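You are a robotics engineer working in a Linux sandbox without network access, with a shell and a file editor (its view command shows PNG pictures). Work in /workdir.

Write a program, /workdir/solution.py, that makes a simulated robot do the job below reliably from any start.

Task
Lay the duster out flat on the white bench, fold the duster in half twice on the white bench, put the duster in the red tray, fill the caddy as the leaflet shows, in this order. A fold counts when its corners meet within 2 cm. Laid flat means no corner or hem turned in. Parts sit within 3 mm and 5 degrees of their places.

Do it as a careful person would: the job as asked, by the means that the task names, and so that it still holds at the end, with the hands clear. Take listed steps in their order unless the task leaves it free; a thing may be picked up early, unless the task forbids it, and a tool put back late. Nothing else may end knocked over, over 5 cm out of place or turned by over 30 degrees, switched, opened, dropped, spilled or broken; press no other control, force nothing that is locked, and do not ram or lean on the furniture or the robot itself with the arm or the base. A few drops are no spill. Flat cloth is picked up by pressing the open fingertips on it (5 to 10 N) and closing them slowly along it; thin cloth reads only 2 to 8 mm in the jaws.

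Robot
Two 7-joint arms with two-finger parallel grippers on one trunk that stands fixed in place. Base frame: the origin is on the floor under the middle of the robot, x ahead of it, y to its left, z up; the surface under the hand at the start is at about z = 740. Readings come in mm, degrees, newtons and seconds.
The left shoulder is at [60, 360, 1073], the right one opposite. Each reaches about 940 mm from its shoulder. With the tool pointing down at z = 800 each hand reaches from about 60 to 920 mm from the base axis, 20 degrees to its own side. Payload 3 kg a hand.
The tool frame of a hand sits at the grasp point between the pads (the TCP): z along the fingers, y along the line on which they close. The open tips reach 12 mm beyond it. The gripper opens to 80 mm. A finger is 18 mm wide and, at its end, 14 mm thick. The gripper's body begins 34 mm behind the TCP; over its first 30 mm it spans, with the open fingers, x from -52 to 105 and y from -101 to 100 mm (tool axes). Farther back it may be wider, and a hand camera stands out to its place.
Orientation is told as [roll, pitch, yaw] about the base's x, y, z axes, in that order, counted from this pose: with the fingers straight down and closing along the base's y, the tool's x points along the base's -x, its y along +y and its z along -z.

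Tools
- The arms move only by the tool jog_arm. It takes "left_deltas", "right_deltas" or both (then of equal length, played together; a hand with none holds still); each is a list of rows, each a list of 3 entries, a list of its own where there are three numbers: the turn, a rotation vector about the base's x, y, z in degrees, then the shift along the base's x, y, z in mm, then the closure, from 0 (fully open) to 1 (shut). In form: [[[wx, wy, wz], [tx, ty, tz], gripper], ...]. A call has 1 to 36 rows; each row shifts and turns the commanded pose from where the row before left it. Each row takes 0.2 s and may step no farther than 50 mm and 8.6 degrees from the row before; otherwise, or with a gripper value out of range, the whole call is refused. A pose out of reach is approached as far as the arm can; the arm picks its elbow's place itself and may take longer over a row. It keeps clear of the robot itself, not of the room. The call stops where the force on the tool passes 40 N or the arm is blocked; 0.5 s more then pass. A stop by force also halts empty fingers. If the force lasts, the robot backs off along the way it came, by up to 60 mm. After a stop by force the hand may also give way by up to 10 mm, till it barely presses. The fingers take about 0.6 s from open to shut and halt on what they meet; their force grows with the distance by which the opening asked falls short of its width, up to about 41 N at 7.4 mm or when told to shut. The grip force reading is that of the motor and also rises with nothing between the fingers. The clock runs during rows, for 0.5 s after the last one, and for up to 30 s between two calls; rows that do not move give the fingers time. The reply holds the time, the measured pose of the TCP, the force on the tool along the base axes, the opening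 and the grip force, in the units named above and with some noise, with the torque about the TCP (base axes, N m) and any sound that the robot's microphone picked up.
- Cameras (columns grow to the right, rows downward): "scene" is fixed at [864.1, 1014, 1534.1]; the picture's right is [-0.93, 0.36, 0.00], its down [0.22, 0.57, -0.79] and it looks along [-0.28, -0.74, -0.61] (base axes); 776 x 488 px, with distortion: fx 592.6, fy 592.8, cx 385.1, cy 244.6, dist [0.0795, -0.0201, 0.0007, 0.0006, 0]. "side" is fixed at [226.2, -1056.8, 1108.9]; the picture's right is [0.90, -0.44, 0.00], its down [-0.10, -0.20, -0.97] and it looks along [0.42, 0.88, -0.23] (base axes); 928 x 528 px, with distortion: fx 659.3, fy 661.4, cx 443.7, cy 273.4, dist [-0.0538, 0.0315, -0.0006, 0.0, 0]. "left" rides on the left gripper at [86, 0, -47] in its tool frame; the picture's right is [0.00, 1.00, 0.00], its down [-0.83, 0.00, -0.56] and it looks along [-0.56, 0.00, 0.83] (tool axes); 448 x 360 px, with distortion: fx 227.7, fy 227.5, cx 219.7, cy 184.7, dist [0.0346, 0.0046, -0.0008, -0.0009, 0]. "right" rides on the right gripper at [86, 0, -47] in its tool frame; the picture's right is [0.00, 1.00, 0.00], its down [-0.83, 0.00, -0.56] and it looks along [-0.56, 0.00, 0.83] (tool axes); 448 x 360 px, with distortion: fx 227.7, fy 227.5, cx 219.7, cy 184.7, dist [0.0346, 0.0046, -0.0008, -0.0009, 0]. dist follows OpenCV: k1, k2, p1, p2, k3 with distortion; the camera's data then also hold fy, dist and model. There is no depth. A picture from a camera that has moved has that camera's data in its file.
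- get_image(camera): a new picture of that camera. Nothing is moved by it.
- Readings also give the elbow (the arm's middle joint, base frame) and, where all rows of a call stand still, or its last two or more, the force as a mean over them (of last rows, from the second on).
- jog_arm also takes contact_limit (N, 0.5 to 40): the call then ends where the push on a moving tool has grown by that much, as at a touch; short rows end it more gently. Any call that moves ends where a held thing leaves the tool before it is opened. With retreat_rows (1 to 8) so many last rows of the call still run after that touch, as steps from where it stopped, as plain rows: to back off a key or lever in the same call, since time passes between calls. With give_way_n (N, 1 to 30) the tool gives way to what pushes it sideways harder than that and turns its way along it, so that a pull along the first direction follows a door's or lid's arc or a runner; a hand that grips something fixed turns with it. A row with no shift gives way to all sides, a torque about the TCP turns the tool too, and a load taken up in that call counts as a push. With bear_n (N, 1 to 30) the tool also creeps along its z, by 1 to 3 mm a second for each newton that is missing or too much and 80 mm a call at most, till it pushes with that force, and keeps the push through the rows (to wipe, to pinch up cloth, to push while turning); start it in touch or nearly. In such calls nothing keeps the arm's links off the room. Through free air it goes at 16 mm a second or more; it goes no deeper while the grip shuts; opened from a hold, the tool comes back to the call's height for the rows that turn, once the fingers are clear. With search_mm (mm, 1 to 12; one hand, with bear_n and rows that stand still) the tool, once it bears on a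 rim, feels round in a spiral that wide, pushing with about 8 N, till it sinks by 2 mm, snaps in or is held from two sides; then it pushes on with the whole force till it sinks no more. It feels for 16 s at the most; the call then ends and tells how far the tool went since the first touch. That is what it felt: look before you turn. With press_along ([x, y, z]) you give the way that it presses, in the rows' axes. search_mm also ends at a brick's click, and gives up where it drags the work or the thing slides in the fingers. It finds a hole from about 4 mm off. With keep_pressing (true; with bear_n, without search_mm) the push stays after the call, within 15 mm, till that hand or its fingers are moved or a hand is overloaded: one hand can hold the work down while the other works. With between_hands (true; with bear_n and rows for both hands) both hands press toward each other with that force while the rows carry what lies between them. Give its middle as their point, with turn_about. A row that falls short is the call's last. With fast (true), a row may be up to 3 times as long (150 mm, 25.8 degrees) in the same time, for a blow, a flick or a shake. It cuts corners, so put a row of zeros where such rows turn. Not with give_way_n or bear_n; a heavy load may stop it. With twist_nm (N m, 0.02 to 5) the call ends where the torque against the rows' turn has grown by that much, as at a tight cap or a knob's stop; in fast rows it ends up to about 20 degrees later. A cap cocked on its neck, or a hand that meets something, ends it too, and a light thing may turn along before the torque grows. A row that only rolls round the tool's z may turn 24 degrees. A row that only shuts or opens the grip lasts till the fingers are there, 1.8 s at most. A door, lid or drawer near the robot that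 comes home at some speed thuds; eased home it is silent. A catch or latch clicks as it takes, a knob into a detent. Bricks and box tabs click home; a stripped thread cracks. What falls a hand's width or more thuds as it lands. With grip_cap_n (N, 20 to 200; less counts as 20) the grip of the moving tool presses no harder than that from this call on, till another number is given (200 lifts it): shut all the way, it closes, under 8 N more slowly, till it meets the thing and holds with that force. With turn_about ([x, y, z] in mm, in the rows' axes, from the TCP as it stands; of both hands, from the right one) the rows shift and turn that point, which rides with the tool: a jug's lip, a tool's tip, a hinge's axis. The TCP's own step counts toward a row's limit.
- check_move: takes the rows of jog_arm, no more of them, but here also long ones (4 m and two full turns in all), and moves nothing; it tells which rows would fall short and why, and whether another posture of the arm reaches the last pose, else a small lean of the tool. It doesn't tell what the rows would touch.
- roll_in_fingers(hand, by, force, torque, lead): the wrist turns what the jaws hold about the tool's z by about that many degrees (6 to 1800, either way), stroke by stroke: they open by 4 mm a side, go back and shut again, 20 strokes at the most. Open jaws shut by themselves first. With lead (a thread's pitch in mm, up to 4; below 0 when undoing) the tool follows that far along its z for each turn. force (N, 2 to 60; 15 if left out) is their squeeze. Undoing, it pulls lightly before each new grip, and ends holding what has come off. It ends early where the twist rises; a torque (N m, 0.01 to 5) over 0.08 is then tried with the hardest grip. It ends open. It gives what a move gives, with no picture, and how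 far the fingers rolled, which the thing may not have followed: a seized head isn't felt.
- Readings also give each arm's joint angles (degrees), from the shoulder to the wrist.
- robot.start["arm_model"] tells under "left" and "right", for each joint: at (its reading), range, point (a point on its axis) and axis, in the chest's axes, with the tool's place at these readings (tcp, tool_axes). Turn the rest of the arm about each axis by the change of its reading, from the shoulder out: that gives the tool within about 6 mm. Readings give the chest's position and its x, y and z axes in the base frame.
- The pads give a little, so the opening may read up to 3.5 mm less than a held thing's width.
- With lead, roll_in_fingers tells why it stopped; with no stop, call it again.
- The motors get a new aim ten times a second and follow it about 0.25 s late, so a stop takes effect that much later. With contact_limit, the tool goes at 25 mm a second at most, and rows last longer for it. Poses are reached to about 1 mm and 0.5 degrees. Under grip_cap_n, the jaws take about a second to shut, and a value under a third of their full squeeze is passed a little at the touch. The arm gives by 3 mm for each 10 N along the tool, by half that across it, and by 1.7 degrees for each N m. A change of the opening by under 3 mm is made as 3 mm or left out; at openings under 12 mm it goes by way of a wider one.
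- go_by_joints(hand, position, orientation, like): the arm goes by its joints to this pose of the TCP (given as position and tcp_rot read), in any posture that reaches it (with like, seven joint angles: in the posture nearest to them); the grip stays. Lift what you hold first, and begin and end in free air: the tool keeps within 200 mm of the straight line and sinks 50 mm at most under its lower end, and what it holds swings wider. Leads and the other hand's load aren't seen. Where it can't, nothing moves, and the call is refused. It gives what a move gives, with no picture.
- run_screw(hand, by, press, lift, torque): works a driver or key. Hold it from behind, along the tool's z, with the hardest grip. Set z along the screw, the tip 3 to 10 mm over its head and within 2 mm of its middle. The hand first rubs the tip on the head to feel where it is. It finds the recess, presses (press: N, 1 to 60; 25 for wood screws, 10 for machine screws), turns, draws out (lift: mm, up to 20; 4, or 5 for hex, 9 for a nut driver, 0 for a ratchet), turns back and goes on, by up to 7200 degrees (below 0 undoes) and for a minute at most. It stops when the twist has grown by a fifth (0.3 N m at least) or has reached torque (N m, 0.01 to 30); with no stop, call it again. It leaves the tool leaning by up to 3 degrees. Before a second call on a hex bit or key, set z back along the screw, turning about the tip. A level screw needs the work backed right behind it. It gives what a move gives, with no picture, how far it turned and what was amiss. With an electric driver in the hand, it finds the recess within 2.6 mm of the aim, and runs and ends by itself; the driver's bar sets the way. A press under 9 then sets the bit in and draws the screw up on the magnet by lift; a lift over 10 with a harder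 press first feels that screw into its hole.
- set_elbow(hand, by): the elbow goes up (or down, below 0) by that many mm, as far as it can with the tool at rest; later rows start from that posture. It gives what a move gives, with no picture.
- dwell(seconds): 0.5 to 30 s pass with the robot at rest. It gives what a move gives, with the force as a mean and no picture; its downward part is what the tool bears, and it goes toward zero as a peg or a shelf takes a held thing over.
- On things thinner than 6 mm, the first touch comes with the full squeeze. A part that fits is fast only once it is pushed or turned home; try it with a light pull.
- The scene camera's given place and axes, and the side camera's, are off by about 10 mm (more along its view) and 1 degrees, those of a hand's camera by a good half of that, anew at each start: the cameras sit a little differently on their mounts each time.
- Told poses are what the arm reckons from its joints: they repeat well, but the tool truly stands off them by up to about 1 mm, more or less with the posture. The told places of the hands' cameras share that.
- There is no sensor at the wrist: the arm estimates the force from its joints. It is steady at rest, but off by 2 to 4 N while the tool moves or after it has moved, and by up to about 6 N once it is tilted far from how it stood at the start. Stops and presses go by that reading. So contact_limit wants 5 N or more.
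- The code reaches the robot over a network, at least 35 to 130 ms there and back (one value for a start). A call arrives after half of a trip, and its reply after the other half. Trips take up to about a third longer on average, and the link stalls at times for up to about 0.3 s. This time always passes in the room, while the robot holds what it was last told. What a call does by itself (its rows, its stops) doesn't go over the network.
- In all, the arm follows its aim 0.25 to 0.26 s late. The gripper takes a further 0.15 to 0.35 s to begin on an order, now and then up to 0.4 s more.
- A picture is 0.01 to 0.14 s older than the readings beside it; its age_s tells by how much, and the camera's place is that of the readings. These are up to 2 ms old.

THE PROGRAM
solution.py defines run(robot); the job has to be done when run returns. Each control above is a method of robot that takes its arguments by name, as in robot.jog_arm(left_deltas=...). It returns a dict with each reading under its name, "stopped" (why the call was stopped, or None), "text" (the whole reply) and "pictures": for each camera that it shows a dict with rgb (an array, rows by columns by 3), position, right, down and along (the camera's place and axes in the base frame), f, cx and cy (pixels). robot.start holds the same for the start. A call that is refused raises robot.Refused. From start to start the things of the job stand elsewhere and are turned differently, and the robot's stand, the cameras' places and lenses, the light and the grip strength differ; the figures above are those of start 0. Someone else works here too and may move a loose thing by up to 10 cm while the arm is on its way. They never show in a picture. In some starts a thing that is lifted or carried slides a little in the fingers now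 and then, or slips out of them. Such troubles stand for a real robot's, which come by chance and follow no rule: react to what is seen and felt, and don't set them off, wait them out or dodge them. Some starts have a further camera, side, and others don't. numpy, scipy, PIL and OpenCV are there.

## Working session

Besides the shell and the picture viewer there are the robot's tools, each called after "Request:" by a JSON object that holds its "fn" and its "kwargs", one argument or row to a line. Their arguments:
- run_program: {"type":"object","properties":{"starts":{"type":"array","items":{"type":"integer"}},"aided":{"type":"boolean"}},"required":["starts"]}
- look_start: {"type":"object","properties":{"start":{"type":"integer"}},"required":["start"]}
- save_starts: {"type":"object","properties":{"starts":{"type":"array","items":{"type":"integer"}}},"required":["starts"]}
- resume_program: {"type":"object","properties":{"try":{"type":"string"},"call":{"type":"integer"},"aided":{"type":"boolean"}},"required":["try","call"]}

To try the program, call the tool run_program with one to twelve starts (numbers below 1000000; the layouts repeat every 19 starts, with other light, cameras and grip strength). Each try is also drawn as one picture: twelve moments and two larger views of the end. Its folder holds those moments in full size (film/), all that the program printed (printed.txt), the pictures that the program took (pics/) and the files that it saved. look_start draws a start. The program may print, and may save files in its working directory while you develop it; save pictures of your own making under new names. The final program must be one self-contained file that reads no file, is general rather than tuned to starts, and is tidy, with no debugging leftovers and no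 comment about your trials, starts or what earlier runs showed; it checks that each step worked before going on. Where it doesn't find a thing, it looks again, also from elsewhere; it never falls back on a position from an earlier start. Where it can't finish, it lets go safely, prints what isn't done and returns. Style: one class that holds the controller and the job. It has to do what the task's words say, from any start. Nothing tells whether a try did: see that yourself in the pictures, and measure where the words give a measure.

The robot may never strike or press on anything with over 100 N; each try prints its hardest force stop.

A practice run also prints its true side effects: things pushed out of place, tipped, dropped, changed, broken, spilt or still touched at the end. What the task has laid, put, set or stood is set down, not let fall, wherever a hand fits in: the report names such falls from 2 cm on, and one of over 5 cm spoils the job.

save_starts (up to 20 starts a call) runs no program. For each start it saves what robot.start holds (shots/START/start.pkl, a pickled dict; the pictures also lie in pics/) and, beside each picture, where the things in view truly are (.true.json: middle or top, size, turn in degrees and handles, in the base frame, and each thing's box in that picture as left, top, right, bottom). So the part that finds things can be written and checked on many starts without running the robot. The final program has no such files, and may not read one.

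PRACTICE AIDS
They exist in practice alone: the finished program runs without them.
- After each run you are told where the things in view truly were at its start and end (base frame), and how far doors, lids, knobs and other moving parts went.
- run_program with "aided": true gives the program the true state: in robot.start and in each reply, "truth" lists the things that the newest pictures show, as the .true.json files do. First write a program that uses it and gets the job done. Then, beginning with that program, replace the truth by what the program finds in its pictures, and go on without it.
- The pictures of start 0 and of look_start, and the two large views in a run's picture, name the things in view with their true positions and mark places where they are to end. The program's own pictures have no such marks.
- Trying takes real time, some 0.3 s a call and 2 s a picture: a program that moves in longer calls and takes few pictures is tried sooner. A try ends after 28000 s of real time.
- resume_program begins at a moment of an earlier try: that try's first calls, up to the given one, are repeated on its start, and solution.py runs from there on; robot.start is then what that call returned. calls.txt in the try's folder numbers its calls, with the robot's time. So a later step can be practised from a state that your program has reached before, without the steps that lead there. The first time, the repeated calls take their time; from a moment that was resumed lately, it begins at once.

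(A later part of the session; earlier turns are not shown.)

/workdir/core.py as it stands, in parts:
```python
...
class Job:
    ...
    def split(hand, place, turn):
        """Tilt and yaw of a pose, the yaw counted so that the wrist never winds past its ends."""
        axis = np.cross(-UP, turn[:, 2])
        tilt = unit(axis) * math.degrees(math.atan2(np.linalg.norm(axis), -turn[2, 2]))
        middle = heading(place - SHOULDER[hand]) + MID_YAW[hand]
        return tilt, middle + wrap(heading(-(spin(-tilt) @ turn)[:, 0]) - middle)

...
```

Request:
{"fn": "run_program", "kwargs": {
  "starts": [57,58,59,60,61,62,63,64,65,66,67,68],
  "aided": true
}}

```text
start 57: the program ran to its end; ended at 1040 s after 554 calls; force stops 14, the hardest at 44 N; side effects: kit tray was pushed out of place; kit cloth is still touched; picture: runs/023_start57/film.png
truly, at the start (base frame, mm): duster middle [550.0, -4.0, 762.0], its own corners [[452.0, 65.0, 750.0], [511.0, -35.0, 742.0], [512.0, -84.0, 755.0], [622.0, 50.0, 741.0]], 28% lying open; white bench top [648.0, 50.0, 740.0], turned -90.0 degrees; red tray top [498.0, -275.0, 744.0], turned -90.0 degrees; cleaning caddy middle [621.0, 270.0, 757.0], turned -176.0 degrees; alcohol bottle middle [447.0, 396.0, 792.0], turned -6.0 degrees; swab tube middle [419.0, 326.0, 791.0], turned 10.0 degrees; contact cleaner can middle [482.0, 592.0, 794.0], turned -78.0 degrees; inspection loupe middle [414.0, 464.0, 769.0], turned 41.0 degrees; abrasive block middle [525.0, 416.0, 772.0], turned -118.0 degrees; grease pot middle [448.0, 218.0, 770.0], turned 63.0 degrees; terminal brush middle [355.0, 509.0, 781.0], turned -93.0 degrees; red tray middle [498.0, -275.0, 752.0], turned -90.0 degrees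; leaflet middle [854.0, 342.0, 873.0], turned -87.0 degrees
truly, at the end (base frame, mm): duster middle [584.0, -230.0, 747.0], its own corners [[655.0, -79.0, 778.0], [419.0, -192.0, 751.0], [649.0, -383.0, 741.0], [660.0, -378.0, 783.0]], 48% lying open; white bench top [648.0, 50.0, 740.0], turned -90.0 degrees; red tray top [865.0, -395.0, 744.0], turned -90.0 degrees; cleaning caddy middle [621.0, 270.0, 757.0], turned -176.0 degrees; alcohol bottle middle [447.0, 396.0, 792.0], turned -6.0 degrees; swab tube middle [419.0, 326.0, 791.0], turned 10.0 degrees; contact cleaner can middle [482.0, 592.0, 794.0], turned -78.0 degrees; inspection loupe middle [414.0, 464.0, 769.0], turned 41.0 degrees; abrasive block middle [525.0, 416.0, 772.0], turned -118.0 degrees; grease pot middle [448.0, 218.0, 770.0], turned 63.0 degrees; terminal brush middle [355.0, 509.0, 781.0], turned -93.0 degrees; red tray middle [865.0, -395.0, 752.0], turned -90.0 degrees

start 58: the program ran to its end; ended at 1002 s after 514 calls; force stops 6, the hardest at 40 N; side effects: kit tray was pushed out of place; kit cloth is still touched; picture: runs/023_start58/film.png
truly, at the start (base frame, mm): duster middle [617.0, -85.0, 762.0], its own corners [[515.0, -71.0, 747.0], [587.0, -127.0, 741.0], [587.0, -180.0, 749.0], [633.0, 16.0, 741.0]], 21% lying open; white bench top [698.0, -50.0, 740.0], turned -90.0 degrees; red tray top [548.0, -375.0, 744.0], turned -90.0 degrees; cleaning caddy middle [616.0, 269.0, 757.0], turned 142.0 degrees; alcohol bottle middle [440.0, 329.0, 792.0], turned 83.0 degrees; swab tube middle [372.0, 362.0, 791.0], turned -125.0 degrees; contact cleaner can middle [422.0, 74.0, 794.0], turned 111.0 degrees; inspection loupe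 middle [432.0, 415.0, 769.0], turned 81.0 degrees; abrasive block middle [587.0, 87.0, 772.0], turned -123.0 degrees; grease pot middle [399.0, 484.0, 770.0], turned 10.0 degrees; terminal brush middle [523.0, 475.0, 781.0], turned 139.0 degrees; red tray middle [548.0, -375.0, 752.0], turned -90.0 degrees; leaflet middle [860.0, 168.0, 873.0], turned -90.0 degrees
truly, at the end (base frame, mm): duster middle [493.0, -232.0, 959.0], its own corners [[510.0, -75.0, 1102.0], [508.0, -92.0, 806.0], [501.0, -399.0, 796.0], [506.0, -387.0, 1102.0]], 9% lying open; white bench top [698.0, -50.0, 740.0], turned -90.0 degrees; red tray top [917.0, -496.0, 744.0], turned -90.0 degrees; cleaning caddy middle [616.0, 269.0, 757.0], turned 142.0 degrees; alcohol bottle middle [440.0, 329.0, 792.0], turned 83.0 degrees; swab tube middle [372.0, 362.0, 791.0], turned -125.0 degrees; contact cleaner can middle [422.0, 74.0, 794.0], turned 111.0 degrees; inspection loupe middle [432.0, 415.0, 769.0], turned 81.0 degrees; abrasive block middle [587.0, 87.0, 772.0], turned -123.0 degrees; grease pot middle [399.0, 484.0, 770.0], turned 10.0 degrees; terminal brush middle [523.0, 475.0, 781.0], turned 139.0 degrees

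start 59: the program ran to its end; ended at 1005 s after 524 calls; force stops 14, the hardest at 40 N; side effects: kit tray was pushed out of place; kit cloth is still touched; picture: runs/023_start59/film.png
truly, at the start (base frame, mm): duster middle [625.0, -122.0, 760.0], its own corners [[535.0, -35.0, 753.0], [558.0, -129.0, 742.0], [564.0, -223.0, 744.0], [697.0, -52.0, 741.0]], 24% lying open; white bench top [648.0, -50.0, 740.0], turned -90.0 degrees; red tray top [498.0, -375.0, 744.0], turned -90.0 degrees; cleaning caddy middle [627.0, 150.0, 757.0], turned -177.0 degrees; alcohol bottle middle [479.0, 39.0, 792.0], turned -163.0 degrees; swab tube middle [410.0, 399.0, 791.0], turned -166.0 degrees; contact cleaner can middle [435.0, 150.0, 794.0], turned -65.0 degrees; inspection loupe middle [435.0, 295.0, 769.0], turned 65.0 degrees; abrasive block middle [541.0, 294.0, 772.0], turned 130.0 degrees; grease pot middle [480.0, 481.0, 770.0], turned 82.0 degrees; terminal brush middle [360.0, 384.0, 781.0], turned 119.0 degrees; red tray middle [498.0, -375.0, 752.0], turned -90.0 degrees; leaflet middle [866.0, 223.0, 873.0], turned -90.0 degrees
truly, at the end (base frame, mm): duster middle [621.0, -533.0, 759.0], its own corners [[653.0, -622.0, 764.0], [633.0, -609.0, 775.0], [711.0, -595.0, 752.0], [619.0, -533.0, 741.0]], 16% lying open; white bench top [648.0, -50.0, 740.0], turned -90.0 degrees; red tray top [866.0, -493.0, 744.0], turned -90.0 degrees; cleaning caddy middle [627.0, 150.0, 757.0], turned -177.0 degrees; alcohol bottle middle [479.0, 39.0, 792.0], turned -163.0 degrees; swab tube middle [410.0, 399.0, 791.0], turned -166.0 degrees; contact cleaner can middle [435.0, 150.0, 794.0], turned -65.0 degrees; inspection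 loupe middle [435.0, 295.0, 769.0], turned 65.0 degrees; abrasive block middle [541.0, 294.0, 772.0], turned 130.0 degrees; grease pot middle [480.0, 481.0, 770.0], turned 82.0 degrees; terminal brush middle [360.0, 384.0, 781.0], turned 119.0 degrees; red tray middle [866.0, -493.0, 752.0], turned -90.0 degrees

start 60: the program ran to its end; ended at 1057 s after 542 calls; force stops 13, the hardest at 40 N; side effects: kit tray was pushed out of place; kit cloth is still touched; picture: runs/023_start60/film.png
truly, at the start (base frame, mm): duster middle [673.0, -46.0, 763.0], its own corners [[586.0, -3.0, 756.0], [635.0, -62.0, 741.0], [648.0, -121.0, 763.0], [695.0, 54.0, 741.0]], 24% lying open; white bench top [698.0, -50.0, 740.0], turned -90.0 degrees; red tray top [548.0, -375.0, 744.0], turned -90.0 degrees; cleaning caddy middle [662.0, 286.0, 757.0], turned -173.0 degrees; alcohol bottle middle [450.0, 202.0, 792.0], turned 91.0 degrees; swab tube middle [423.0, 260.0, 791.0], turned -133.0 degrees; contact cleaner can middle [561.0, 433.0, 794.0], turned 146.0 degrees; inspection loupe middle [428.0, -21.0, 769.0], turned -109.0 degrees; abrasive block middle [476.0, 505.0, 772.0], turned 79.0 degrees; grease pot middle [444.0, 399.0, 770.0], turned 61.0 degrees; terminal brush middle [573.0, 63.0, 781.0], turned -148.0 degrees; red tray middle [548.0, -375.0, 752.0], turned -90.0 degrees
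truly, at the end (base frame, mm): duster middle [547.0, -290.0, 742.0], its own corners [[379.0, -450.0, 746.0], [690.0, -455.0, 760.0], [694.0, -127.0, 760.0], [384.0, -140.0, 745.0]], 93% lying open; white bench top [698.0, -50.0, 740.0], turned -90.0 degrees; red tray top [914.0, -493.0, 744.0], turned -90.0 degrees; cleaning caddy middle [662.0, 286.0, 757.0], turned -173.0 degrees; alcohol bottle middle [450.0, 202.0, 792.0], turned 91.0 degrees; swab tube middle [423.0, 260.0, 791.0], turned -133.0 degrees; contact cleaner can middle [561.0, 433.0, 794.0], turned 146.0 degrees; inspection loupe middle [425.0, -32.0, 769.0], turned -105.0 degrees; abrasive block middle [476.0, 505.0, 772.0], turned 79.0 degrees; grease pot middle [444.0, 399.0, 770.0], turned 61.0 degrees; terminal brush middle [573.0, 63.0, 781.0], turned -148.0 degrees

start 61: the program ran to its end; ended at 955 s after 480 calls; force stops 12, the hardest at 40 N; side effects: kit tray was pushed out of place; picture: runs/023_start61/film.png
truly, at the start (base frame, mm): duster middle [583.0, -17.0, 761.0], its own corners [[490.0, 55.0, 741.0], [559.0, -33.0, 741.0], [547.0, -68.0, 751.0], [652.0, 66.0, 741.0]], 25% lying open; white bench top [648.0, 50.0, 740.0], turned -90.0 degrees; red tray top [498.0, -275.0, 744.0], turned -90.0 degrees; cleaning caddy middle [615.0, 296.0, 757.0], turned 35.0 degrees; alcohol bottle middle [328.0, 433.0, 792.0], turned -119.0 degrees; swab tube middle [339.0, 507.0, 791.0], turned 49.0 degrees; contact cleaner can middle [431.0, 587.0, 794.0], turned -142.0 degrees; inspection loupe middle [403.0, 330.0, 769.0], turned 61.0 degrees; abrasive block middle [401.0, 247.0, 772.0], turned -85.0 degrees; grease pot middle [445.0, 458.0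, 770.0], turned -86.0 degrees; terminal brush middle [536.0, 133.0, 781.0], turned 44.0 degrees; red tray middle [498.0, -275.0, 752.0], turned -90.0 degrees
truly, at the end (base frame, mm): duster middle [600.0, -407.0, 756.0], its own corners [[634.0, -464.0, 741.0], [545.0, -392.0, 754.0], [588.0, -530.0, 743.0], [508.0, -257.0, 750.0]], 26% lying open; white bench top [648.0, 50.0, 740.0], turned -90.0 degrees; red tray top [866.0, -393.0, 744.0], turned -90.0 degrees; cleaning caddy middle [615.0, 296.0, 757.0], turned 35.0 degrees; alcohol bottle middle [328.0, 433.0, 792.0], turned -119.0 degrees; swab tube middle [339.0, 507.0, 791.0], turned 49.0 degrees; contact cleaner can middle [431.0, 587.0, 794.0], turned -142.0 degrees; inspection loupe middle [403.0, 330.0, 769.0], turned 61.0 degrees; abrasive block middle [401.0, 247.0, 772.0], turned -85.0 degrees; grease pot middle [445.0, 458.0, 770.0], turned -86.0 degrees; terminal brush middle [536.0, 133.0, 781.0], turned 44.0 degrees

start 62: the program ran to its end; ended at 1034 s after 527 calls; force stops 4, the hardest at 40 N; side effects: kit tray was pushed out of place; picture: runs/023_start62/film.png
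truly, at the start (base frame, mm): duster middle [614.0, -78.0, 764.0], its own corners [[524.0, -16.0, 752.0], [551.0, -94.0, 742.0], [565.0, -138.0, 741.0], [667.0, -25.0, 741.0]], 23% lying open; white bench top [748.0, -50.0, 740.0], turned -90.0 degrees; red tray top [598.0, -375.0, 744.0], turned -90.0 degrees; cleaning caddy middle [704.0, 179.0, 757.0], turned 116.0 degrees; alcohol bottle middle [466.0, 270.0, 792.0], turned 69.0 degrees; swab tube middle [494.0, 371.0, 791.0], turned 94.0 degrees; contact cleaner can middle [554.0, 224.0, 794.0], turned 12.0 degrees; inspection loupe middle [516.0, 74.0, 769.0], turned -83.0 degrees; abrasive block middle [478.0, 438.0, 772.0], turned 157.0 degrees; grease pot middle [601.0, 347.0, 770.0], turned -19.0 degrees; terminal brush middle [539.0, 133.0, 781.0], turned 179.0 degrees; red tray middle [598.0, -375.0, 752.0], turned -90.0 degrees
truly, at the end (base frame, mm): duster middle [629.0, -440.0, 753.0], its own corners [[642.0, -449.0, 741.0], [671.0, -614.0, 752.0], [640.0, -448.0, 742.0], [460.0, -321.0, 755.0]], 37% lying open; white bench top [748.0, -50.0, 740.0], turned -90.0 degrees; red tray top [947.0, -489.0, 744.0], turned -90.0 degrees; cleaning caddy middle [704.0, 179.0, 757.0], turned 116.0 degrees; alcohol bottle middle [466.0, 270.0, 792.0], turned 69.0 degrees; swab tube middle [494.0, 371.0, 791.0], turned 94.0 degrees; contact cleaner can middle [554.0, 224.0, 794.0], turned 12.0 degrees; inspection loupe middle [516.0, 74.0, 769.0], turned -83.0 degrees; abrasive block middle [478.0, 438.0, 772.0], turned 157.0 degrees; grease pot middle [601.0, 347.0, 770.0], turned -19.0 degrees; terminal brush middle [539.0, 133.0, 781.0], turned 179.0 degrees

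start 63: the program ran to its end; ended at 1005 s after 502 calls; force stops 12, the hardest at 40 N; side effects: kit tray was pushed out of place; kit cloth is still touched; picture: runs/023_start63/film.png
truly, at the start (base frame, mm): duster middle [617.0, -48.0, 763.0], its own corners [[518.0, 3.0, 746.0], [578.0, -75.0, 754.0], [577.0, -117.0, 745.0], [719.0, 10.0, 741.0]], 26% lying open; white bench top [698.0, 0.0, 740.0], turned -90.0 degrees; red tray top [548.0, -325.0, 744.0], turned -90.0 degrees; cleaning caddy middle [701.0, 246.0, 757.0], turned 70.0 degrees; alcohol bottle middle [502.0, 254.0, 792.0], turned 150.0 degrees; swab tube middle [438.0, 487.0, 791.0], turned -97.0 degrees; contact cleaner can middle [570.0, 231.0, 794.0], turned -176.0 degrees; inspection loupe middle [408.0, 149.0, 769.0], turned 174.0 degrees; abrasive block middle [434.0, 304.0, 772.0], turned 128.0 degrees; grease pot middle [507.0, 113.0, 770.0], turned 92.0 degrees; terminal brush middle [496.0, 439.0, 781.0], turned 4.0 degrees; red tray middle [548.0, -325.0, 752.0], turned -90.0 degrees; leaflet middle [922.0, 294.0, 873.0], turned -90.0 degrees
truly, at the end (base frame, mm): duster middle [564.0, -213.0, 745.0], its own corners [[671.0, -55.0, 753.0], [678.0, -370.0, 749.0], [387.0, -370.0, 741.0], [449.0, -50.0, 754.0]], 77% lying open; white bench top [698.0, 0.0, 740.0], turned -90.0 degrees; red tray top [914.0, -444.0, 744.0], turned -90.0 degrees; cleaning caddy middle [701.0, 246.0, 757.0], turned 70.0 degrees; alcohol bottle middle [502.0, 254.0, 792.0], turned 150.0 degrees; swab tube middle [438.0, 487.0, 791.0], turned -97.0 degrees; contact cleaner can middle [570.0, 231.0, 794.0], turned -176.0 degrees; inspection loupe middle [408.0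, 149.0, 769.0], turned 174.0 degrees; abrasive block middle [434.0, 304.0, 772.0], turned 128.0 degrees; grease pot middle [507.0, 113.0, 770.0], turned 92.0 degrees; terminal brush middle [496.0, 439.0, 781.0], turned 4.0 degrees; red tray middle [914.0, -444.0, 752.0], turned -90.0 degrees

start 64: the program ran to its end; ended at 953 s after 469 calls; force stops 11, the hardest at 40 N; side effects: kit tray was pushed out of place; picture: runs/023_start64/film.png
truly, at the start (base frame, mm): duster middle [589.0, -24.0, 762.0], its own corners [[516.0, 68.0, 741.0], [571.0, -38.0, 741.0], [597.0, -191.0, 741.0], [631.0, 47.0, 741.0]], 31% lying open; white bench top [648.0, -50.0, 740.0], turned -90.0 degrees; red tray top [498.0, -375.0, 744.0], turned -90.0 degrees; cleaning caddy middle [595.0, 293.0, 757.0], turned 95.0 degrees; alcohol bottle middle [500.0, 473.0, 792.0], turned 126.0 degrees; swab tube middle [451.0, 308.0, 791.0], turned 71.0 degrees; contact cleaner can middle [332.0, 104.0, 794.0], turned 123.0 degrees; inspection loupe middle [445.0, 389.0, 769.0], turned 157.0 degrees; abrasive block middle [427.0, 66.0, 772.0], turned 92.0 degrees; grease pot middle [493.0, 70.0, 770.0], turned -123.0 degrees; terminal brush middle [440.0, 205.0, 781.0], turned 92.0 degrees; leaflet middle [809.0, 313.0, 873.0], turned -91.0 degrees; red tray middle [498.0, -375.0, 752.0], turned -90.0 degrees
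truly, at the end (base frame, mm): duster middle [562.0, -434.0, 752.0], its own corners [[484.0, -414.0, 758.0], [596.0, -242.0, 761.0], [521.0, -350.0, 744.0], [609.0, -585.0, 750.0]], 36% lying open; white bench top [648.0, -50.0, 740.0], turned -90.0 degrees; red tray top [864.0, -494.0, 744.0], turned -90.0 degrees; cleaning caddy middle [595.0, 293.0, 757.0], turned 95.0 degrees; alcohol bottle middle [500.0, 473.0, 792.0], turned 126.0 degrees; swab tube middle [451.0, 308.0, 791.0], turned 71.0 degrees; contact cleaner can middle [332.0, 104.0, 794.0], turned 123.0 degrees; inspection loupe middle [445.0, 389.0, 769.0], turned 157.0 degrees; abrasive block middle [427.0, 66.0, 772.0], turned 92.0 degrees; grease pot middle [493.0, 70.0, 770.0], turned -123.0 degrees; terminal brush middle [440.0, 205.0, 781.0], turned 92.0 degrees; red tray middle [864.0, -494.0, 752.0], turned -90.0 degrees

start 65: the program ran to its end; ended at 1037 s after 542 calls; force stops 2, the hardest at 40 N; side effects: kit tray was pushed out of place; kit cloth is still touched; picture: runs/023_start65/film.png
truly, at the start (base frame, mm): duster middle [676.0, 35.0, 765.0], its own corners [[589.0, 96.0, 752.0], [617.0, 19.0, 755.0], [612.0, -38.0, 741.0], [725.0, 128.0, 741.0]], 23% lying open; white bench top [748.0, 50.0, 740.0], turned -90.0 degrees; red tray top [598.0, -275.0, 744.0], turned -90.0 degrees; cleaning caddy middle [729.0, 270.0, 757.0], turned 75.0 degrees; alcohol bottle middle [626.0, 464.0, 792.0], turned 160.0 degrees; swab tube middle [537.0, 111.0, 791.0], turned -91.0 degrees; contact cleaner can middle [494.0, 430.0, 794.0], turned -141.0 degrees; inspection loupe middle [531.0, 255.0, 769.0], turned 39.0 degrees; abrasive block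 middle [595.0, 558.0, 772.0], turned 48.0 degrees; grease pot middle [707.0, 508.0, 770.0], turned 25.0 degrees; terminal brush middle [563.0, 491.0, 781.0], turned -69.0 degrees; red tray middle [598.0, -275.0, 752.0], turned -90.0 degrees
truly, at the end (base frame, mm): duster middle [520.0, -140.0, 745.0], its own corners [[497.0, -61.0, 744.0], [490.0, -70.0, 746.0], [440.0, -76.0, 776.0], [439.0, -62.0, 741.0]], 27% lying open; white bench top [748.0, 50.0, 740.0], turned -90.0 degrees; red tray top [955.0, -395.0, 744.0], turned -90.0 degrees; cleaning caddy middle [729.0, 270.0, 757.0], turned 75.0 degrees; alcohol bottle middle [626.0, 464.0, 792.0], turned 160.0 degrees; swab tube middle [537.0, 111.0, 791.0], turned -91.0 degrees; contact cleaner can middle [494.0, 430.0, 794.0], turned -141.0 degrees; inspection loupe middle [531.0, 255.0, 769.0], turned 39.0 degrees; abrasive block middle [595.0, 558.0, 772.0], turned 48.0 degrees; grease pot middle [707.0, 508.0, 770.0], turned 25.0 degrees; terminal brush middle [563.0, 491.0, 781.0], turned -69.0 degrees

start 66: the program ran to its end; ended at 1039 s after 524 calls; force stops 20, the hardest at 42 N; side effects: kit tray was pushed out of place; picture: runs/023_start66/film.png
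truly, at the start (base frame, mm): duster middle [452.0, -127.0, 763.0], its own corners [[359.0, -64.0, 752.0], [406.0, -143.0, 757.0], [414.0, -190.0, 756.0], [524.0, -72.0, 741.0]], 26% lying open; white bench top [598.0, -50.0, 740.0], turned -90.0 degrees; red tray top [448.0, -375.0, 744.0], turned -90.0 degrees; cleaning caddy middle [528.0, 171.0, 757.0], turned 105.0 degrees; alcohol bottle middle [351.0, 209.0, 792.0], turned 8.0 degrees; swab tube middle [381.0, 494.0, 791.0], turned -41.0 degrees; contact cleaner can middle [332.0, 322.0, 794.0], turned -30.0 degrees; inspection loupe middle [395.0, 305.0, 769.0], turned 2.0 degrees; abrasive block middle [562.0, 402.0, 772.0], turned 174.0 degrees; grease pot middle [388.0, 53.0, 770.0], turned 99.0 degrees; terminal brush middle [477.0, 453.0, 781.0], turned -1.0 degrees; leaflet middle [780.0, 196.0, 873.0], turned -89.0 degrees; red tray middle [448.0, -375.0, 752.0], turned -90.0 degrees
truly, at the end (base frame, mm): duster middle [491.0, -255.0, 742.0], its own corners [[322.0, -413.0, 752.0], [649.0, -410.0, 756.0], [661.0, -95.0, 741.0], [328.0, -89.0, 741.0]], 100% lying open; white bench top [598.0, -50.0, 740.0], turned -90.0 degrees; red tray top [814.0, -492.0, 744.0], turned -90.0 degrees; cleaning caddy middle [528.0, 171.0, 757.0], turned 105.0 degrees; alcohol bottle middle [351.0, 209.0, 792.0], turned 8.0 degrees; swab tube middle [381.0, 494.0, 791.0], turned -41.0 degrees; contact cleaner can middle [332.0, 322.0, 794.0], turned -30.0 degrees; inspection loupe middle [395.0, 305.0, 769.0], turned 2.0 degrees; abrasive block middle [562.0, 402.0, 772.0], turned 174.0 degrees; grease pot middle [388.0, 53.0, 770.0], turned 99.0 degrees; terminal brush middle [477.0, 453.0, 781.0],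 turned -1.0 degrees; red tray middle [814.0, -492.0, 752.0], turned -90.0 degrees; leaflet middle [780.0, 196.0, 873.0], turned -89.0 degrees

start 67: the program ran to its end; ended at 1007 s after 528 calls; force stops 3, the hardest at 40 N; side effects: kit tray was pushed out of place; picture: runs/023_start67/film.png
truly, at the start (base frame, mm): duster middle [624.0, -121.0, 763.0], its own corners [[550.0, -24.0, 741.0], [583.0, -131.0, 741.0], [564.0, -223.0, 742.0], [707.0, -76.0, 741.0]], 28% lying open; white bench top [748.0, -50.0, 740.0], turned -90.0 degrees; red tray top [598.0, -375.0, 744.0], turned -90.0 degrees; cleaning caddy middle [720.0, 296.0, 757.0], turned 38.0 degrees; alcohol bottle middle [424.0, 51.0, 792.0], turned 112.0 degrees; swab tube middle [543.0, 407.0, 791.0], turned 70.0 degrees; contact cleaner can middle [493.0, 125.0, 794.0], turned -135.0 degrees; inspection loupe middle [443.0, 259.0, 769.0], turned 122.0 degrees; abrasive block middle [518.0, 330.0, 772.0], turned 28.0 degrees; grease pot middle [640.0, 71.0, 770.0], turned -168.0 degrees; terminal brush middle [708.0, 56.0, 781.0], turned -96.0 degrees; red tray middle [598.0, -375.0, 752.0], turned -90.0 degrees; leaflet middle [971.0, 241.0, 873.0], turned -91.0 degrees
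truly, at the end (base frame, mm): duster middle [649.0, -172.0, 746.0], its own corners [[750.0, -72.0, 759.0], [742.0, -384.0, 741.0], [768.0, -89.0, 741.0], [443.0, -71.0, 755.0]], 47% lying open; white bench top [748.0, -50.0, 740.0], turned -90.0 degrees; red tray top [943.0, -489.0, 744.0], turned -89.0 degrees; cleaning caddy middle [720.0, 296.0, 757.0], turned 38.0 degrees; alcohol bottle middle [424.0, 51.0, 792.0], turned 112.0 degrees; swab tube middle [543.0, 407.0, 791.0], turned 70.0 degrees; contact cleaner can middle [493.0, 125.0, 794.0], turned -135.0 degrees; inspection loupe middle [443.0, 259.0, 769.0], turned 122.0 degrees; abrasive block middle [518.0, 330.0, 772.0], turned 28.0 degrees; grease pot middle [638.0, 72.0, 770.0], turned -167.0 degrees; terminal brush middle [687.0, 59.0, 775.0], turned -101.0 degrees

start 68: the program ran to its end; ended at 1092 s after 550 calls; force stops 4, the hardest at 40 N; side effects: kit tray was pushed out of place; kit cloth is still touched; picture: runs/023_start68/film.png
truly, at the start (base frame, mm): duster middle [617.0, -6.0, 761.0], its own corners [[540.0, 79.0, 751.0], [565.0, -13.0, 742.0], [547.0, -124.0, 748.0], [746.0, 44.0, 741.0]], 30% lying open; white bench top [698.0, 0.0, 740.0], turned -90.0 degrees; red tray top [548.0, -325.0, 744.0], turned -90.0 degrees; cleaning caddy middle [706.0, 382.0, 757.0], turned 72.0 degrees; alcohol bottle middle [485.0, 178.0, 792.0], turned 109.0 degrees; swab tube middle [462.0, 60.0, 791.0], turned 84.0 degrees; contact cleaner can middle [551.0, 439.0, 794.0], turned 44.0 degrees; inspection loupe middle [571.0, 274.0, 769.0], turned 163.0 degrees; abrasive block middle [684.0, 214.0, 772.0], turned 76.0 degrees; grease pot middle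 [469.0, 431.0, 770.0], turned -172.0 degrees; terminal brush middle [451.0, 275.0, 781.0], turned -37.0 degrees; red tray middle [548.0, -325.0, 752.0], turned -90.0 degrees
truly, at the end (base frame, mm): duster middle [538.0, -243.0, 742.0], its own corners [[680.0, -71.0, 760.0], [388.0, -109.0, 749.0], [383.0, -422.0, 743.0], [679.0, -396.0, 747.0]], 95% lying open; white bench top [698.0, 0.0, 740.0], turned -90.0 degrees; red tray top [915.0, -443.0, 744.0], turned -90.0 degrees; cleaning caddy middle [706.0, 382.0, 757.0], turned 72.0 degrees; alcohol bottle middle [485.0, 178.0, 792.0], turned 109.0 degrees; swab tube middle [462.0, 60.0, 791.0], turned 84.0 degrees; contact cleaner can middle [551.0, 439.0, 794.0], turned 44.0 degrees; inspection loupe middle [571.0, 274.0, 769.0], turned 163.0 degrees; abrasive block middle [684.0, 214.0, 772.0], turned 76.0 degrees; grease pot middle [469.0, 431.0, 770.0], turned -172.0 degrees; terminal brush middle [451.0, 275.0, 781.0], turned -37.0 degrees; red tray middle [915.0, -443.0, 752.0], turned -90.0 degrees
```

```bash
cd /workdir && cat > seq2.py <<'EOF'
import sys, glob, re
for d in sorted(glob.glob('runs/' + sys.argv[1])):
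    out = []; 
    for l in open(d + '/log.txt'):
        m = re.match(r'\[\s*(\d+)\s+([\d.]+)\|\s*(\d+)\] (.*)', l)
        if not m: continue
        n, s = int(m[1]), m[4]
        if s.startswith('SETUP'): out.append(s[6:])
        elif s.startswith('TRUE'): out.append('%s' % s.split()[-1].replace('0.', '.'))
        elif s.startswith('draw_out'): out.append('D')
        elif s.startswith('DO'): out.append({'ends':'T','edge':'E','hem':'H'}[s.split()[1]])
        elif s.startswith('LAID ends') and 'flank True' in s: out.append('f')
        elif s.startswith('pinched'):
            w = [float(x) for x in re.findall(r': ([\d.]+)', s)]
            if min(w) < 0.8: out.append('x')
            elif "['" in s and max(w) > 2.85: out.append('k')
        elif s.startswith('FOLDING'): out.append('F%s@%d' % (3 - int(s.split()[1]), n))
        elif s.startswith('PACKET'): out.append('<<P%s>>' % s.split()[2])
        elif s.startswith('set_down'): out.append('SD')
        elif s.startswith('STOWED') or s.startswith('END') or s.startswith('CRASH'): out.append(s[:40])
    print(d[5:], ' '.join(out)); print()
EOF
python3 seq2.py '023_*'
```

```text
023_start57 18 28 .28 D .34 D x .35 D x .35 D x .36 D x .36 D x .36 D .3 D .42 T f .81 H .99 F1@176 .49 F2@192 .31 <<P195>> D .32 D .37 T f .95 H .9 H .99 F1@280 .47 E .5 E .61 H .97 F1@338 x .99 F1@357 .5 F2@373 .23 <<P121>> D .24 D .28 T .3 D .47 T .61 H .99 H .97 H .98 H .98 F1@526 .48 E END TimeUp()

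023_start58 40 40 .21 D .43 D x .43 D .45 T .5 E k .5 E k .43 E k .42 E k .39 D .34 D .47 T f .65 E .97 H .99 F1@231 .52 F2@244 .27 <<P18>> .27 D .3 D x .29 D .45 T .47 E .53 T .41 D .23 D .44 T f .8 H .99 H .99 H .97 H .97 H .96 H .97 H .96 H END TimeUp()

023_start59 40 40 .24 D .21 D .33 T f .68 H .91 H 1.0 F1@112 F1@113 x .94 H .91 H .97 H .91 H 1.0 F1@190 F1@191 x .98 H .89 H 1.0 H .91 H .98 H .9 H x .87 H .98 F1@322 .52 F2@335 .27 <<P25>> .27 D .22 D .23 D .27 D .4 T .47 E .93 H .98 F1@465 .48 F2@478 .25 <<P66>> .25 D .16 D END TimeUp()

023_start60 40 40 .24 D .29 D .38 T f .46 E k .83 E .98 H x .95 H .99 F1@145 F1@146 .52 F2@159 .26 <<P132>> .26 D .22 D .34 T x .36 T x .38 T x .39 T f .79 H .92 H .97 H .96 H .97 H .96 H .98 H .97 H x .95 H .95 H .98 H .96 H .94 H .97 H .94 H .99 H .97 H .95 H END TimeUp()

023_start61 40 40 .25 D .31 D .33 T .51 E k .83 H .9 H .89 H .91 H .96 H .9 H .99 F1@186 .48 E x .47 E k .46 E k .44 E k .44 E k .41 E k .44 D .41 D .44 T .54 E .89 H 1.0 F1@358 .5 F2@375 .27 <<P35>> .27 D .16 D .2 D x .22 D .31 T .27 D END TimeUp()

023_start62 40 40 .23 D .28 D x .3 D .41 T f .78 H .99 H x .97 H .9 H .99 F1@162 .49 E .84 H x .82 H .97 H x .94 H .98 F1@247 F1@248 .51 F2@261 .26 <<P35>> .26 D .17 D .27 D .2 D .27 D .44 T x .44 T x .45 T .43 E k .68 T f .47 E k .46 E k .4 E k .41 E k .35 D .21 D .37 END TimeUp()

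023_start63 18 28 .26 D .37 D .37 T f .27 D .33 T .43 E .97 H .9 H .98 H .91 H .97 H x .96 H .98 H 1.0 F1@227 .49 F2@244 .25 <<P96>> .25 D .2 D .33 T .52 E .98 H .98 H .88 H .98 H .96 H .95 H .98 F1@407 .51 F2@420 .33 <<P213>> D .33 D x .33 D .42 T .48 E k END TimeUp()

023_start64 40 40 .31 D x .3 D .38 T f .72 H SD .36 D .43 T .43 E .59 E .74 H .96 F1@182 .5 F2@198 .27 <<P106>> .27 D .26 D .24 D .29 T .35 D .43 D .42 T f .59 H .98 F1@339 .51 F2@356 .26 <<P63>> .26 D .19 D .43 T .47 E k .87 H .88 H SD END TimeUp()

023_start65 40 40 .23 D .34 D x .34 D .38 T f .75 H .98 H .97 F1@119 .51 F2@132 .25 <<P103>> .25 D .21 D .32 T .31 D x .31 D .32 D .27 D x .27 D .57 T x .55 T .45 E .97 H x .96 H 1.0 F1@333 F1@334 F1@335 .5 F2@349 .32 <<P216>> D .34 D .35 T .43 E .9 H .99 F1@436 .48 E k .48 E .7 H .98 H .99 F1@503 .5 F2@519 .27 <<P69>> .27 D END TimeUp()

023_start66 40 40 .27 D .35 D .35 T .56 E x .56 E .88 H .97 H .99 F1@145 .46 E x .47 E .51 E .98 H .9 H .87 E .99 H .89 H .95 H .93 H .99 H .97 H .98 H .95 H 1.0 H .98 H .98 E .89 H .92 H .89 H .89 H .9 H x .86 H .87 H END TimeUp()

023_start67 18 28 .28 D .45 D .45 T f .78 H .98 H .99 F1@122 F1@123 H .99 F1@139 x .93 H .96 H .89 H 1.0 F1@197 .51 F2@210 .26 <<P19>> .26 D .17 D x .17 D x .17 D x .17 D .28 D .54 T .49 E k .87 H .89 H .9 H .88 H .99 F1@417 .49 F2@430 .26 <<P23>> .26 D .16 D .36 T x .35 T f .48 E END TimeUp()

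023_start68 40 40 .3 D x .31 D .37 T .39 E .81 H .99 F1@110 x .97 H .99 F1@137 .51 F2@150 .29 <<P189>> D .39 D x .38 D .4 T .38 D .25 D .34 T f .67 H .99 H x .96 H .98 H .96 H .99 H .97 H .96 H .98 H .96 H .97 H .94 H .94 H x .95 H .97 H .96 H .97 H .97 H .97 H .95 H END TimeUp()
```

```bash
cd /workdir && for d in runs/023_*; do echo "== $d"; grep -E "fold1|fold2|FOLDING|FOLD1|PACKET|NOREACH" -A0 $d/log.txt | cut -c1-190 | grep -v NOREACH; done | cut -c1-170 | head -230
```

```text
== runs/023_start57
[176 305.6|1010] fold1 1 55 8 True
[176 305.6|1010] FOLDING 2 tilt 15.0 high False {'left': [395.0, -118.0], 'right': [399.0, -340.0]}
--
[192 337.8|1111] FOLD1 [[-22.0, 21.0, 8.0], [-5.0, -6.0, 3.0]]
[192 337.8|1111] fold2 7
[192 337.8|1111] FOLDING 1 tilt 0.0 high True {'right': [454.0, -102.0]}
--
[207 359.5|1190] PACKET spread 195 [[0, 44, 2], [19, 48, 0], [-23, -142, -2], [5, 50, -2]]
--
[280 511.2|1668] fold1 -1 35 8 True
[280 511.2|1668] FOLDING 2 tilt 0.0 high False {'left': [661.0, -92.0], 'right': [657.0, -351.0]}
--
[293 534.6|1733] FOLD1 [[-40.0, -2.0, 6.0], [-11.0, -7.0, 5.0]]
--
[338 622.5|2015] fold1 -1 35 8 True
[338 622.5|2015] FOLDING 2 tilt 0.0 high False {'left': [636.0, -92.0], 'right': [638.0, -347.0]}
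--
[357 650.3|2077] fold1 -1 35 13 True
[357 650.3|2077] FOLDING 2 tilt 0.0 high False {'left': [630.0, -93.0], 'right': [624.0, -359.0]}
--
[373 677.8|2168] FOLD1 [[-44.0, 2.0, 0.0], [45.0, -2.0, 4.0]]
[373 677.8|2168] fold2 7
[373 677.8|2168] FOLDING 1 tilt 0.0 high False {'right': [583.0, -86.0]}
--
[386 697.9|2245] PACKET spread 121 [[-25, -73, 10], [-30, 24, -3], [6, 28, -5], [50, 21, -2]]
--
[526 988.5|3198] fold1 1 13 4 True
[526 988.5|3198] FOLDING 2 tilt 0.0 high False {'left': [368.0, -75.0], 'right': [370.0, -381.0]}
--
[541 1016.0|3285] FOLD1 [[-11.0, 5.0, 12.0], [3.0, 3.0, 25.0]]
== runs/023_start58
[231 435.0|1492] fold1 -1 13 4 True
[231 435.0|1492] FOLDING 2 tilt 0.0 high False {'left': [683.0, -80.0], 'right': [690.0, -382.0]}
--
[244 458.4|1558] FOLD1 [[-10.0, 5.0, 0.0], [-13.0, 2.0, 17.0]]
[244 458.4|1558] fold2 11
[244 458.4|1558] FOLDING 1 tilt 0.0 high False {'right': [628.0, -97.0]}
--
[258 479.3|1622] PACKET spread 18 [[-6, -1, 0], [6, -6, -6], [4, 2, 2], [-5, 5, 4]]
== runs/023_start59
[112 207.2| 737] fold1 -1 35 4 True
[112 207.2| 737] FOLDING 2 tilt 15.0 high False {'left': [667.0, -140.0], 'right': [673.0, -396.0]}
[113 207.2| 739] fold1 -1 13 4 True
[113 207.2| 739] FOLDING 2 tilt 15.0 high False {'left': [667.0, -118.0], 'right': [673.0, -418.0]}
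--
[190 348.6|1188] fold1 -1 35 4 True
[190 348.6|1188] FOLDING 2 tilt 15.0 high False {'left': [663.0, -141.0], 'right': [663.0, -398.0]}
[191 348.6|1189] fold1 -1 13 4 True
[191 348.6|1189] FOLDING 2 tilt 15.0 high False {'left': [663.0, -119.0], 'right': [663.0, -420.0]}
--
[322 589.2|1856] fold1 1 13 4 True
[322 589.2|1856] FOLDING 2 tilt 0.0 high False {'left': [393.0, -113.0], 'right': [395.0, -423.0]}
--
[335 613.6|1917] FOLD1 [[8.0, 4.0, 2.0], [6.0, -9.0, 7.0]]
[335 613.6|1917] fold2 11
[335 613.6|1917] FOLDING 1 tilt 15.0 high True {'right': [453.0, -143.0]}
--
[351 643.0|2002] PACKET spread 25 [[-1, -2, 13], [-5, 4, -11], [1, -4, -5], [6, 4, 3]]
--
[465 889.0|2869] fold1 -1 13 8 True
[465 889.0|2869] FOLDING 2 tilt 0.0 high False {'left': [666.0, -121.0], 'right': [658.0, -417.0]}
--
[478 912.3|2939] FOLD1 [[-37.0, 1.0, 9.0], [-39.0, -2.0, 1.0]]
[478 912.3|2939] fold2 11
[478 912.3|2939] FOLDING 1 tilt 0.0 high False {'right': [615.0, -132.0]}
--
[491 932.3|3035] PACKET spread 66 [[36, 2, 0], [-1, 1, -2], [-9, 17, -10], [-25, -19, 12]]
== runs/023_start60
[145 269.6| 935] fold1 -1 55 4 True
[145 269.6| 935] FOLDING 2 tilt 0.0 high False {'left': [678.0, -178.0], 'right': [671.0, -396.0]}
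[146 269.6| 936] fold1 -1 13 4 False
[146 269.6| 936] fold1 1 55 4 False
[146 269.6| 936] fold1 1 13 4 True
[146 269.6| 936] FOLDING 2 tilt 0.0 high False {'left': [416.0, -111.0], 'right': [392.0, -415.0]}
--
[159 293.5|1018] FOLD1 [[3.0, 1.0, 3.0], [4.0, -10.0, 2.0]]
[159 293.5|1018] fold2 7
[159 293.5|1018] FOLDING 1 tilt 15.0 high False {'right': [465.0, -127.0]}
--
[173 315.5|1119] PACKET spread 132 [[13, 38, 6], [-12, 24, -2], [-16, 34, -4], [15, -94, 2]]
== runs/023_start61
[186 374.5|1361] fold1 1 55 8 True
[186 374.5|1361] FOLDING 2 tilt 15.0 high False {'left': [376.0, -120.0], 'right': [387.0, -348.0]}
--
[201 405.0|1451] FOLD1 [[54.0, 18.0, 20.0], [-7.0, -16.0, 10.0]]
--
[358 707.8|2412] fold1 -1 35 4 True
[358 707.8|2412] FOLDING 2 tilt 0.0 high False {'left': [648.0, -85.0], 'right': [642.0, -341.0]}
--
[375 739.0|2506] FOLD1 [[19.0, 19.0, 11.0], [-4.0, 0.0, 10.0]]
[375 739.0|2506] fold2 7
[375 739.0|2506] FOLDING 1 tilt 0.0 high True {'right': [589.0, -84.0]}
--
[388 760.9|2571] PACKET spread 35 [[12, 3, -6], [-12, 1, 18], [-11, -12, -12], [10, 7, 0]]
== runs/023_start62
[162 291.5| 917] fold1 -1 13 4 False
[162 291.5| 917] fold1 -1 13 4 False
[162 291.5| 917] fold1 1 13 4 True
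[162 291.5| 917] FOLDING 2 tilt 0.0 high False {'left': [460.0, -56.0], 'right': [439.0, -367.0]}
--
[175 316.7|1002] FOLD1 [[-18.0, 13.0, 1.0], [9.0, 1.0, 5.0]]
--
[247 457.7|1429] fold1 -1 55 8 True
[247 457.7|1429] FOLDING 2 tilt 0.0 high False {'left': [743.0, -100.0], 'right': [734.0, -315.0]}
[248 457.7|1430] fold1 -1 13 8 True
[248 457.7|1430] FOLDING 2 tilt 0.0 high False {'left': [745.0, -58.0], 'right': [733.0, -356.0]}
--
[261 482.0|1497] FOLD1 [[-24.0, 3.0, 20.0], [16.0, 0.0, 3.0]]
[261 482.0|1497] fold2 7
[261 482.0|1497] FOLDING 1 tilt 15.0 high False {'right': [691.0, -68.0]}
--
[274 503.6|1562] PACKET spread 35 [[-6, -6, 2], [-14, 9, -2], [2, -1, -1], [18, -1, 1]]
--
== runs/023_start63
[227 448.3|1523] fold1 -1 13 4 False
[227 448.3|1523] fold1 -1 13 4 False
[227 448.3|1523] fold1 1 13 4 True
[227 448.3|1523] FOLDING 2 tilt 15.0 high False {'left': [390.0, -87.0], 'right': [404.0, -397.0]}
--
[244 483.2|1598] FOLD1 [[8.0, 10.0, 4.0], [-9.0, 1.0, 11.0]]
[244 483.2|1598] fold2 11
[244 483.2|1598] FOLDING 1 tilt 0.0 high False {'right': [445.0, -101.0]}
--
[256 502.9|1664] PACKET spread 96 [[-18, 13, -2], [8, 33, -2], [18, -61, 14], [-7, 14, -9]]
--
[407 811.5|2639] fold1 -1 13 4 True
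[407 811.5|2639] FOLDING 2 tilt 15.0 high False {'left': [682.0, -77.0], 'right': [686.0, -374.0]}
--
[420 835.3|2701] FOLD1 [[11.0, 4.0, 8.0], [5.0, 24.0, 4.0]]
[420 835.3|2701] fold2 7
[420 835.3|2701] FOLDING 1 tilt 0.0 high False {'right': [623.0, -84.0]}
--
[433 855.7|2770] PACKET spread 213 [[-2, 54, 2], [38, -146, -6], [-28, 56, 6], [-8, 34, -4]]
== runs/023_start64
[182 368.9|1277] fold1 1 13 8 True
[182 368.9|1277] FOLDING 2 tilt 0.0 high False {'left': [391.0, -89.0], 'right': [382.0, -395.0]}
--
[198 403.1|1371] FOLD1 [[0.0, -10.0, 1.0], [-6.0, -20.0, 13.0]]
[198 403.1|1371] fold2 11
[198 403.1|1371] FOLDING 1 tilt 0.0 high False {'right': [442.0, -110.0]}
--
[212 424.7|1465] PACKET spread 106 [[-15, 28, -3], [-20, 5, -4], [-10, 24, -7], [44, -58, 13]]
--
[339 681.6|2379] fold1 -1 35 8 True
[339 681.6|2379] FOLDING 2 tilt 0.0 high False {'left': [651.0, -113.0], 'right': [637.0, -367.0]}
--
[356 711.1|2465] FOLD1 [[17.0, -19.0, 3.0], [-19.0, -2.0, 4.0]]
[356 711.1|2465] fold2 7
[356 711.1|2465] FOLDING 1 tilt 15.0 high False {'right': [597.0, -99.0]}
--
[369 731.7|2530] PACKET spread 63 [[-6, 3, -1], [26, 10, -5], [6, 8, -2], [-28, -20, 9]]
== runs/023_start65
[119 212.4| 730] fold1 1 55 8 False
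[119 212.4| 730] fold1 1 13 8 True
[119 212.4| 730] FOLDING 2 tilt 15.0 high False {'left': [466.0, -42.0], 'right': [465.0, -350.0]}
--
[132 237.3| 802] FOLD1 [[14.0, 2.0, 2.0], [18.0, -2.0, 5.0]]
[132 237.3| 802] fold2 11
[132 237.3| 802] FOLDING 1 tilt 15.0 high False {'right': [514.0, -61.0]}
--
[147 259.8| 893] PACKET spread 103 [[-6, 28, 5], [38, -62, 0], [-26, 18, -4], [-8, 16, -1]]
--
[333 634.6|2066] fold1 -1 35 4 True
[333 634.6|2066] FOLDING 2 tilt 15.0 high True {'left': [728.0, -88.0], 'right': [711.0, -346.0]}
[334 634.6|2067] fold1 -1 13 4 True
[334 634.6|2067] FOLDING 2 tilt 15.0 high True {'left': [730.0, -66.0], 'right': [710.0, -368.0]}
[335 634.6|2068] fold1 1 35 4 False
[335 634.6|2068] fold1 1 13 4 True
[335 634.6|2068] FOLDING 2 tilt 15.0 high True {'left': [473.0, -46.0], 'right': [451.0, -352.0]}
--
[349 661.3|2148] FOLD1 [[-4.0, 7.0, 6.0], [25.0, -11.0, 12.0]]
[349 661.3|2148] fold2 7
[349 661.3|2148] FOLDING 1 tilt 0.0 high True {'right': [521.0, -76.0]}
--
[364 687.1|2229] PACKET spread 216 [[32, 53, 0], [15, 44, 8], [-11, 56, -4], [-35, -152, -4]]
--
[436 841.7|2735] fold1 -1 13 8 True
[436 841.7|2735] FOLDING 2 tilt 0.0 high False {'left': [734.0, -73.0], 'right': [713.0, -373.0]}
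--
[450 869.6|2804] FOLD1 [[-53.0, 19.0, 26.0], [-30.0, 4.0, 14.0]]
--
[503 972.1|3190] fold1 1 35 8 False
[503 972.1|3190] fold1 1 13 8 True
[503 972.1|3190] FOLDING 2 tilt 0.0 high False {'left': [472.0, -72.0], 'right': [469.0, -377.0]}
--
[519 1002.6|3286] FOLD1 [[50.0, 16.0, 13.0], [56.0, -2.0, 19.0]]
[519 1002.6|3286] fold2 11
[519 1002.6|3286] FOLDING 1 tilt 15.0 high True {'right': [521.0, -98.0]}
--
[533 1023.4|3377] PACKET spread 69 [[30, 7, -8], [23, -2, -6], [-26, -12, 26], [-28, 6, -12]]
== runs/023_start66
[145 286.1| 966] fold1 1 13 8 False
[145 286.1| 966] fold1 1 13 8 False
[145 286.1| 966] fold1 -1 13 8 True
[145 286.1| 966] FOLDING 2 tilt 0.0 high False {'left': [632.0, -101.0], 'right': [630.0, -409.0]}
--
[158 311.8|1059] FOLD1 [[-53.0, 12.0, 11.0], [-37.0, -12.0, 4.0]]
== runs/023_start67
[122 225.9| 754] fold1 1 13 4 False
[122 225.9| 754] fold1 1 13 4 False
[122 225.9| 754] fold1 -1 13 4 True
[122 225.9| 754] FOLDING 2 tilt 15.0 high True {'left': [727.0, -103.0], 'right': [734.0, -402.0]}
[123 225.9| 755] fold1 -1 13 4 True
[123 225.9| 755] FOLDING 2 tilt 15.0 high True {'left': [727.0, -103.0], 'right': [734.0, -402.0]}
--
[139 261.1| 870] fold1 -1 35 4 True
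[139 261.1| 870] FOLDING 2 tilt 0.0 high True {'left': [729.0, -105.0], 'right': [736.0, -360.0]}
--
[197 376.4|1258] fold1 -1 35 8 False
[197 376.4|1258] fold1 -1 13 8 False
[197 376.4|1258] fold1 1 35 8 False
[197 376.4|1258] fold1 1 13 8 True
[197 376.4|1258] FOLDING 2 tilt 15.0 high True {'left': [474.0, -60.0], 'right': [455.0, -365.0]}
--
[210 400.8|1331] FOLD1 [[10.0, 1.0, 15.0], [10.0, -4.0, 16.0]]
[210 400.8|1331] fold2 11
[210 400.8|1331] FOLDING 1 tilt 0.0 high True {'right': [522.0, -87.0]}
--
[228 430.9|1435] PACKET spread 19 [[-4, -2, -9], [3, 0, 8], [2, 6, -1], [-1, -4, 1]]
--
--
[417 795.8|2601] fold1 1 55 4 False
[417 795.8|2601] fold1 1 13 4 False
[417 795.8|2601] fold1 -1 55 4 True
[417 795.8|2601] FOLDING 2 tilt 0.0 high False {'left': [723.0, -114.0], 'right': [738.0, -331.0]}
--
[430 820.9|2668] FOLD1 [[0.0, 7.0, 22.0], [11.0, -6.0, 14.0]]
[430 820.9|2668] fold2 11
[430 820.9|2668] FOLDING 1 tilt 15.0 high False {'right': [677.0, -91.0]}
```

```bash
cd /workdir && cat top.py; cat views.py | head -40
```

```text
# top-down rectified views: python3 top.py cols px_per_mm run[:a-b] ...
import sys,numpy as np,cv2
from views import load,grid
exec(open('core.py').read())
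J=Job.__new__(Job); J.mount={}
def rect(v,c=None,half=260,s=0.8,z=742):
    if c is None:
        c=np.array(v['truth']['duster']['centre'][:2])
    n=int(2*half*s); g=(np.arange(n)+.5)/s-half
    X=c[0]-g[:,None]+0*g[None]; Y=c[1]-g[None]+0*g[:,None]
    uv=J.project(v,np.stack([X,Y,X*0+z],-1),v.get('mount',np.zeros(6))).astype(np.float32)
    im=cv2.remap(v['rgb'],uv[...,0],uv[...,1],cv2.INTER_CUBIC)
    return im,(lambda p:(int((c[1]-p[1]+half)*s),int((c[0]-p[0]+half)*s)))
if __name__=='__main__':
    ims=[];L=[]
    for d in sys.argv[3:]:
        d,_,sel=d.partition(':'); V=load('runs/'+d)
        if sel:
            if '-' in sel: a,b=map(int,sel.split('-')); V=[v for v in V if a<=v['n']<=b]
            else: V=[v for v in V if v['n'] in map(int,sel.split(','))]
        for v in V:
            if 'duster' not in v['truth']: continue
            im,f=rect(v,s=float(sys.argv[2]),half=230)
            for k,p in enumerate(v['truth']['duster']['own_corners']): cv2.circle(im,f(p),2,(255,0,0) if p[2]<746 else (0,0,255),-1)
            ims.append(im); L.append('%s %d'%(d[9:],v['n']))
    grid(ims,int(sys.argv[1]),1.0,labels=L)
import pickle,glob,sys,numpy as np,cv2
def load(d):
    out=[]
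    with open(d+'/views.pkl','rb') as f:
        while True:
            try: out.append(pickle.load(f))
            except EOFError: return out
def grid(ims,cols,scale,out='v/a.png',labels=None):
    T=[]
    for i,im in enumerate(ims):
        im=cv2.resize(np.ascontiguousarray(im),None,fx=scale,fy=scale,interpolation=cv2.INTER_AREA if scale<1 else cv2.INTER_CUBIC)
        if T: im=cv2.resize(im,T[0].shape[1::-1])
        if labels: cv2.putText(im,str(labels[i]),(2,12),0,0.42,(255,0,0),1)
        T.append(im)
    while len(T)%cols: T.append(T[0]*0)
    cv2.imwrite(out,np.vstack([np.hstack(T[i:i+cols]) for i in range(0,len(T),cols)])[:,:,::-1])
if __name__=='__main__':
    ims=[];L=[]
    for d in sys.argv[3:]:
        d,_,sel=d.partition(':'); V=load('runs/'+d)
        if sel and sel[0].isalpha(): V=[v for v in V if v['camera']==sel]
        elif sel:
            a,b=map(int,sel.split('-')); V=[v for v in V if a<=v['n']<=b]
        ims+=[v['rgb'] for v in V]; L+=['%s %d'%(d[9:],v['n']) for v in V]
    grid(ims,int(sys.argv[1]),float(sys.argv[2]),labels=L)
```

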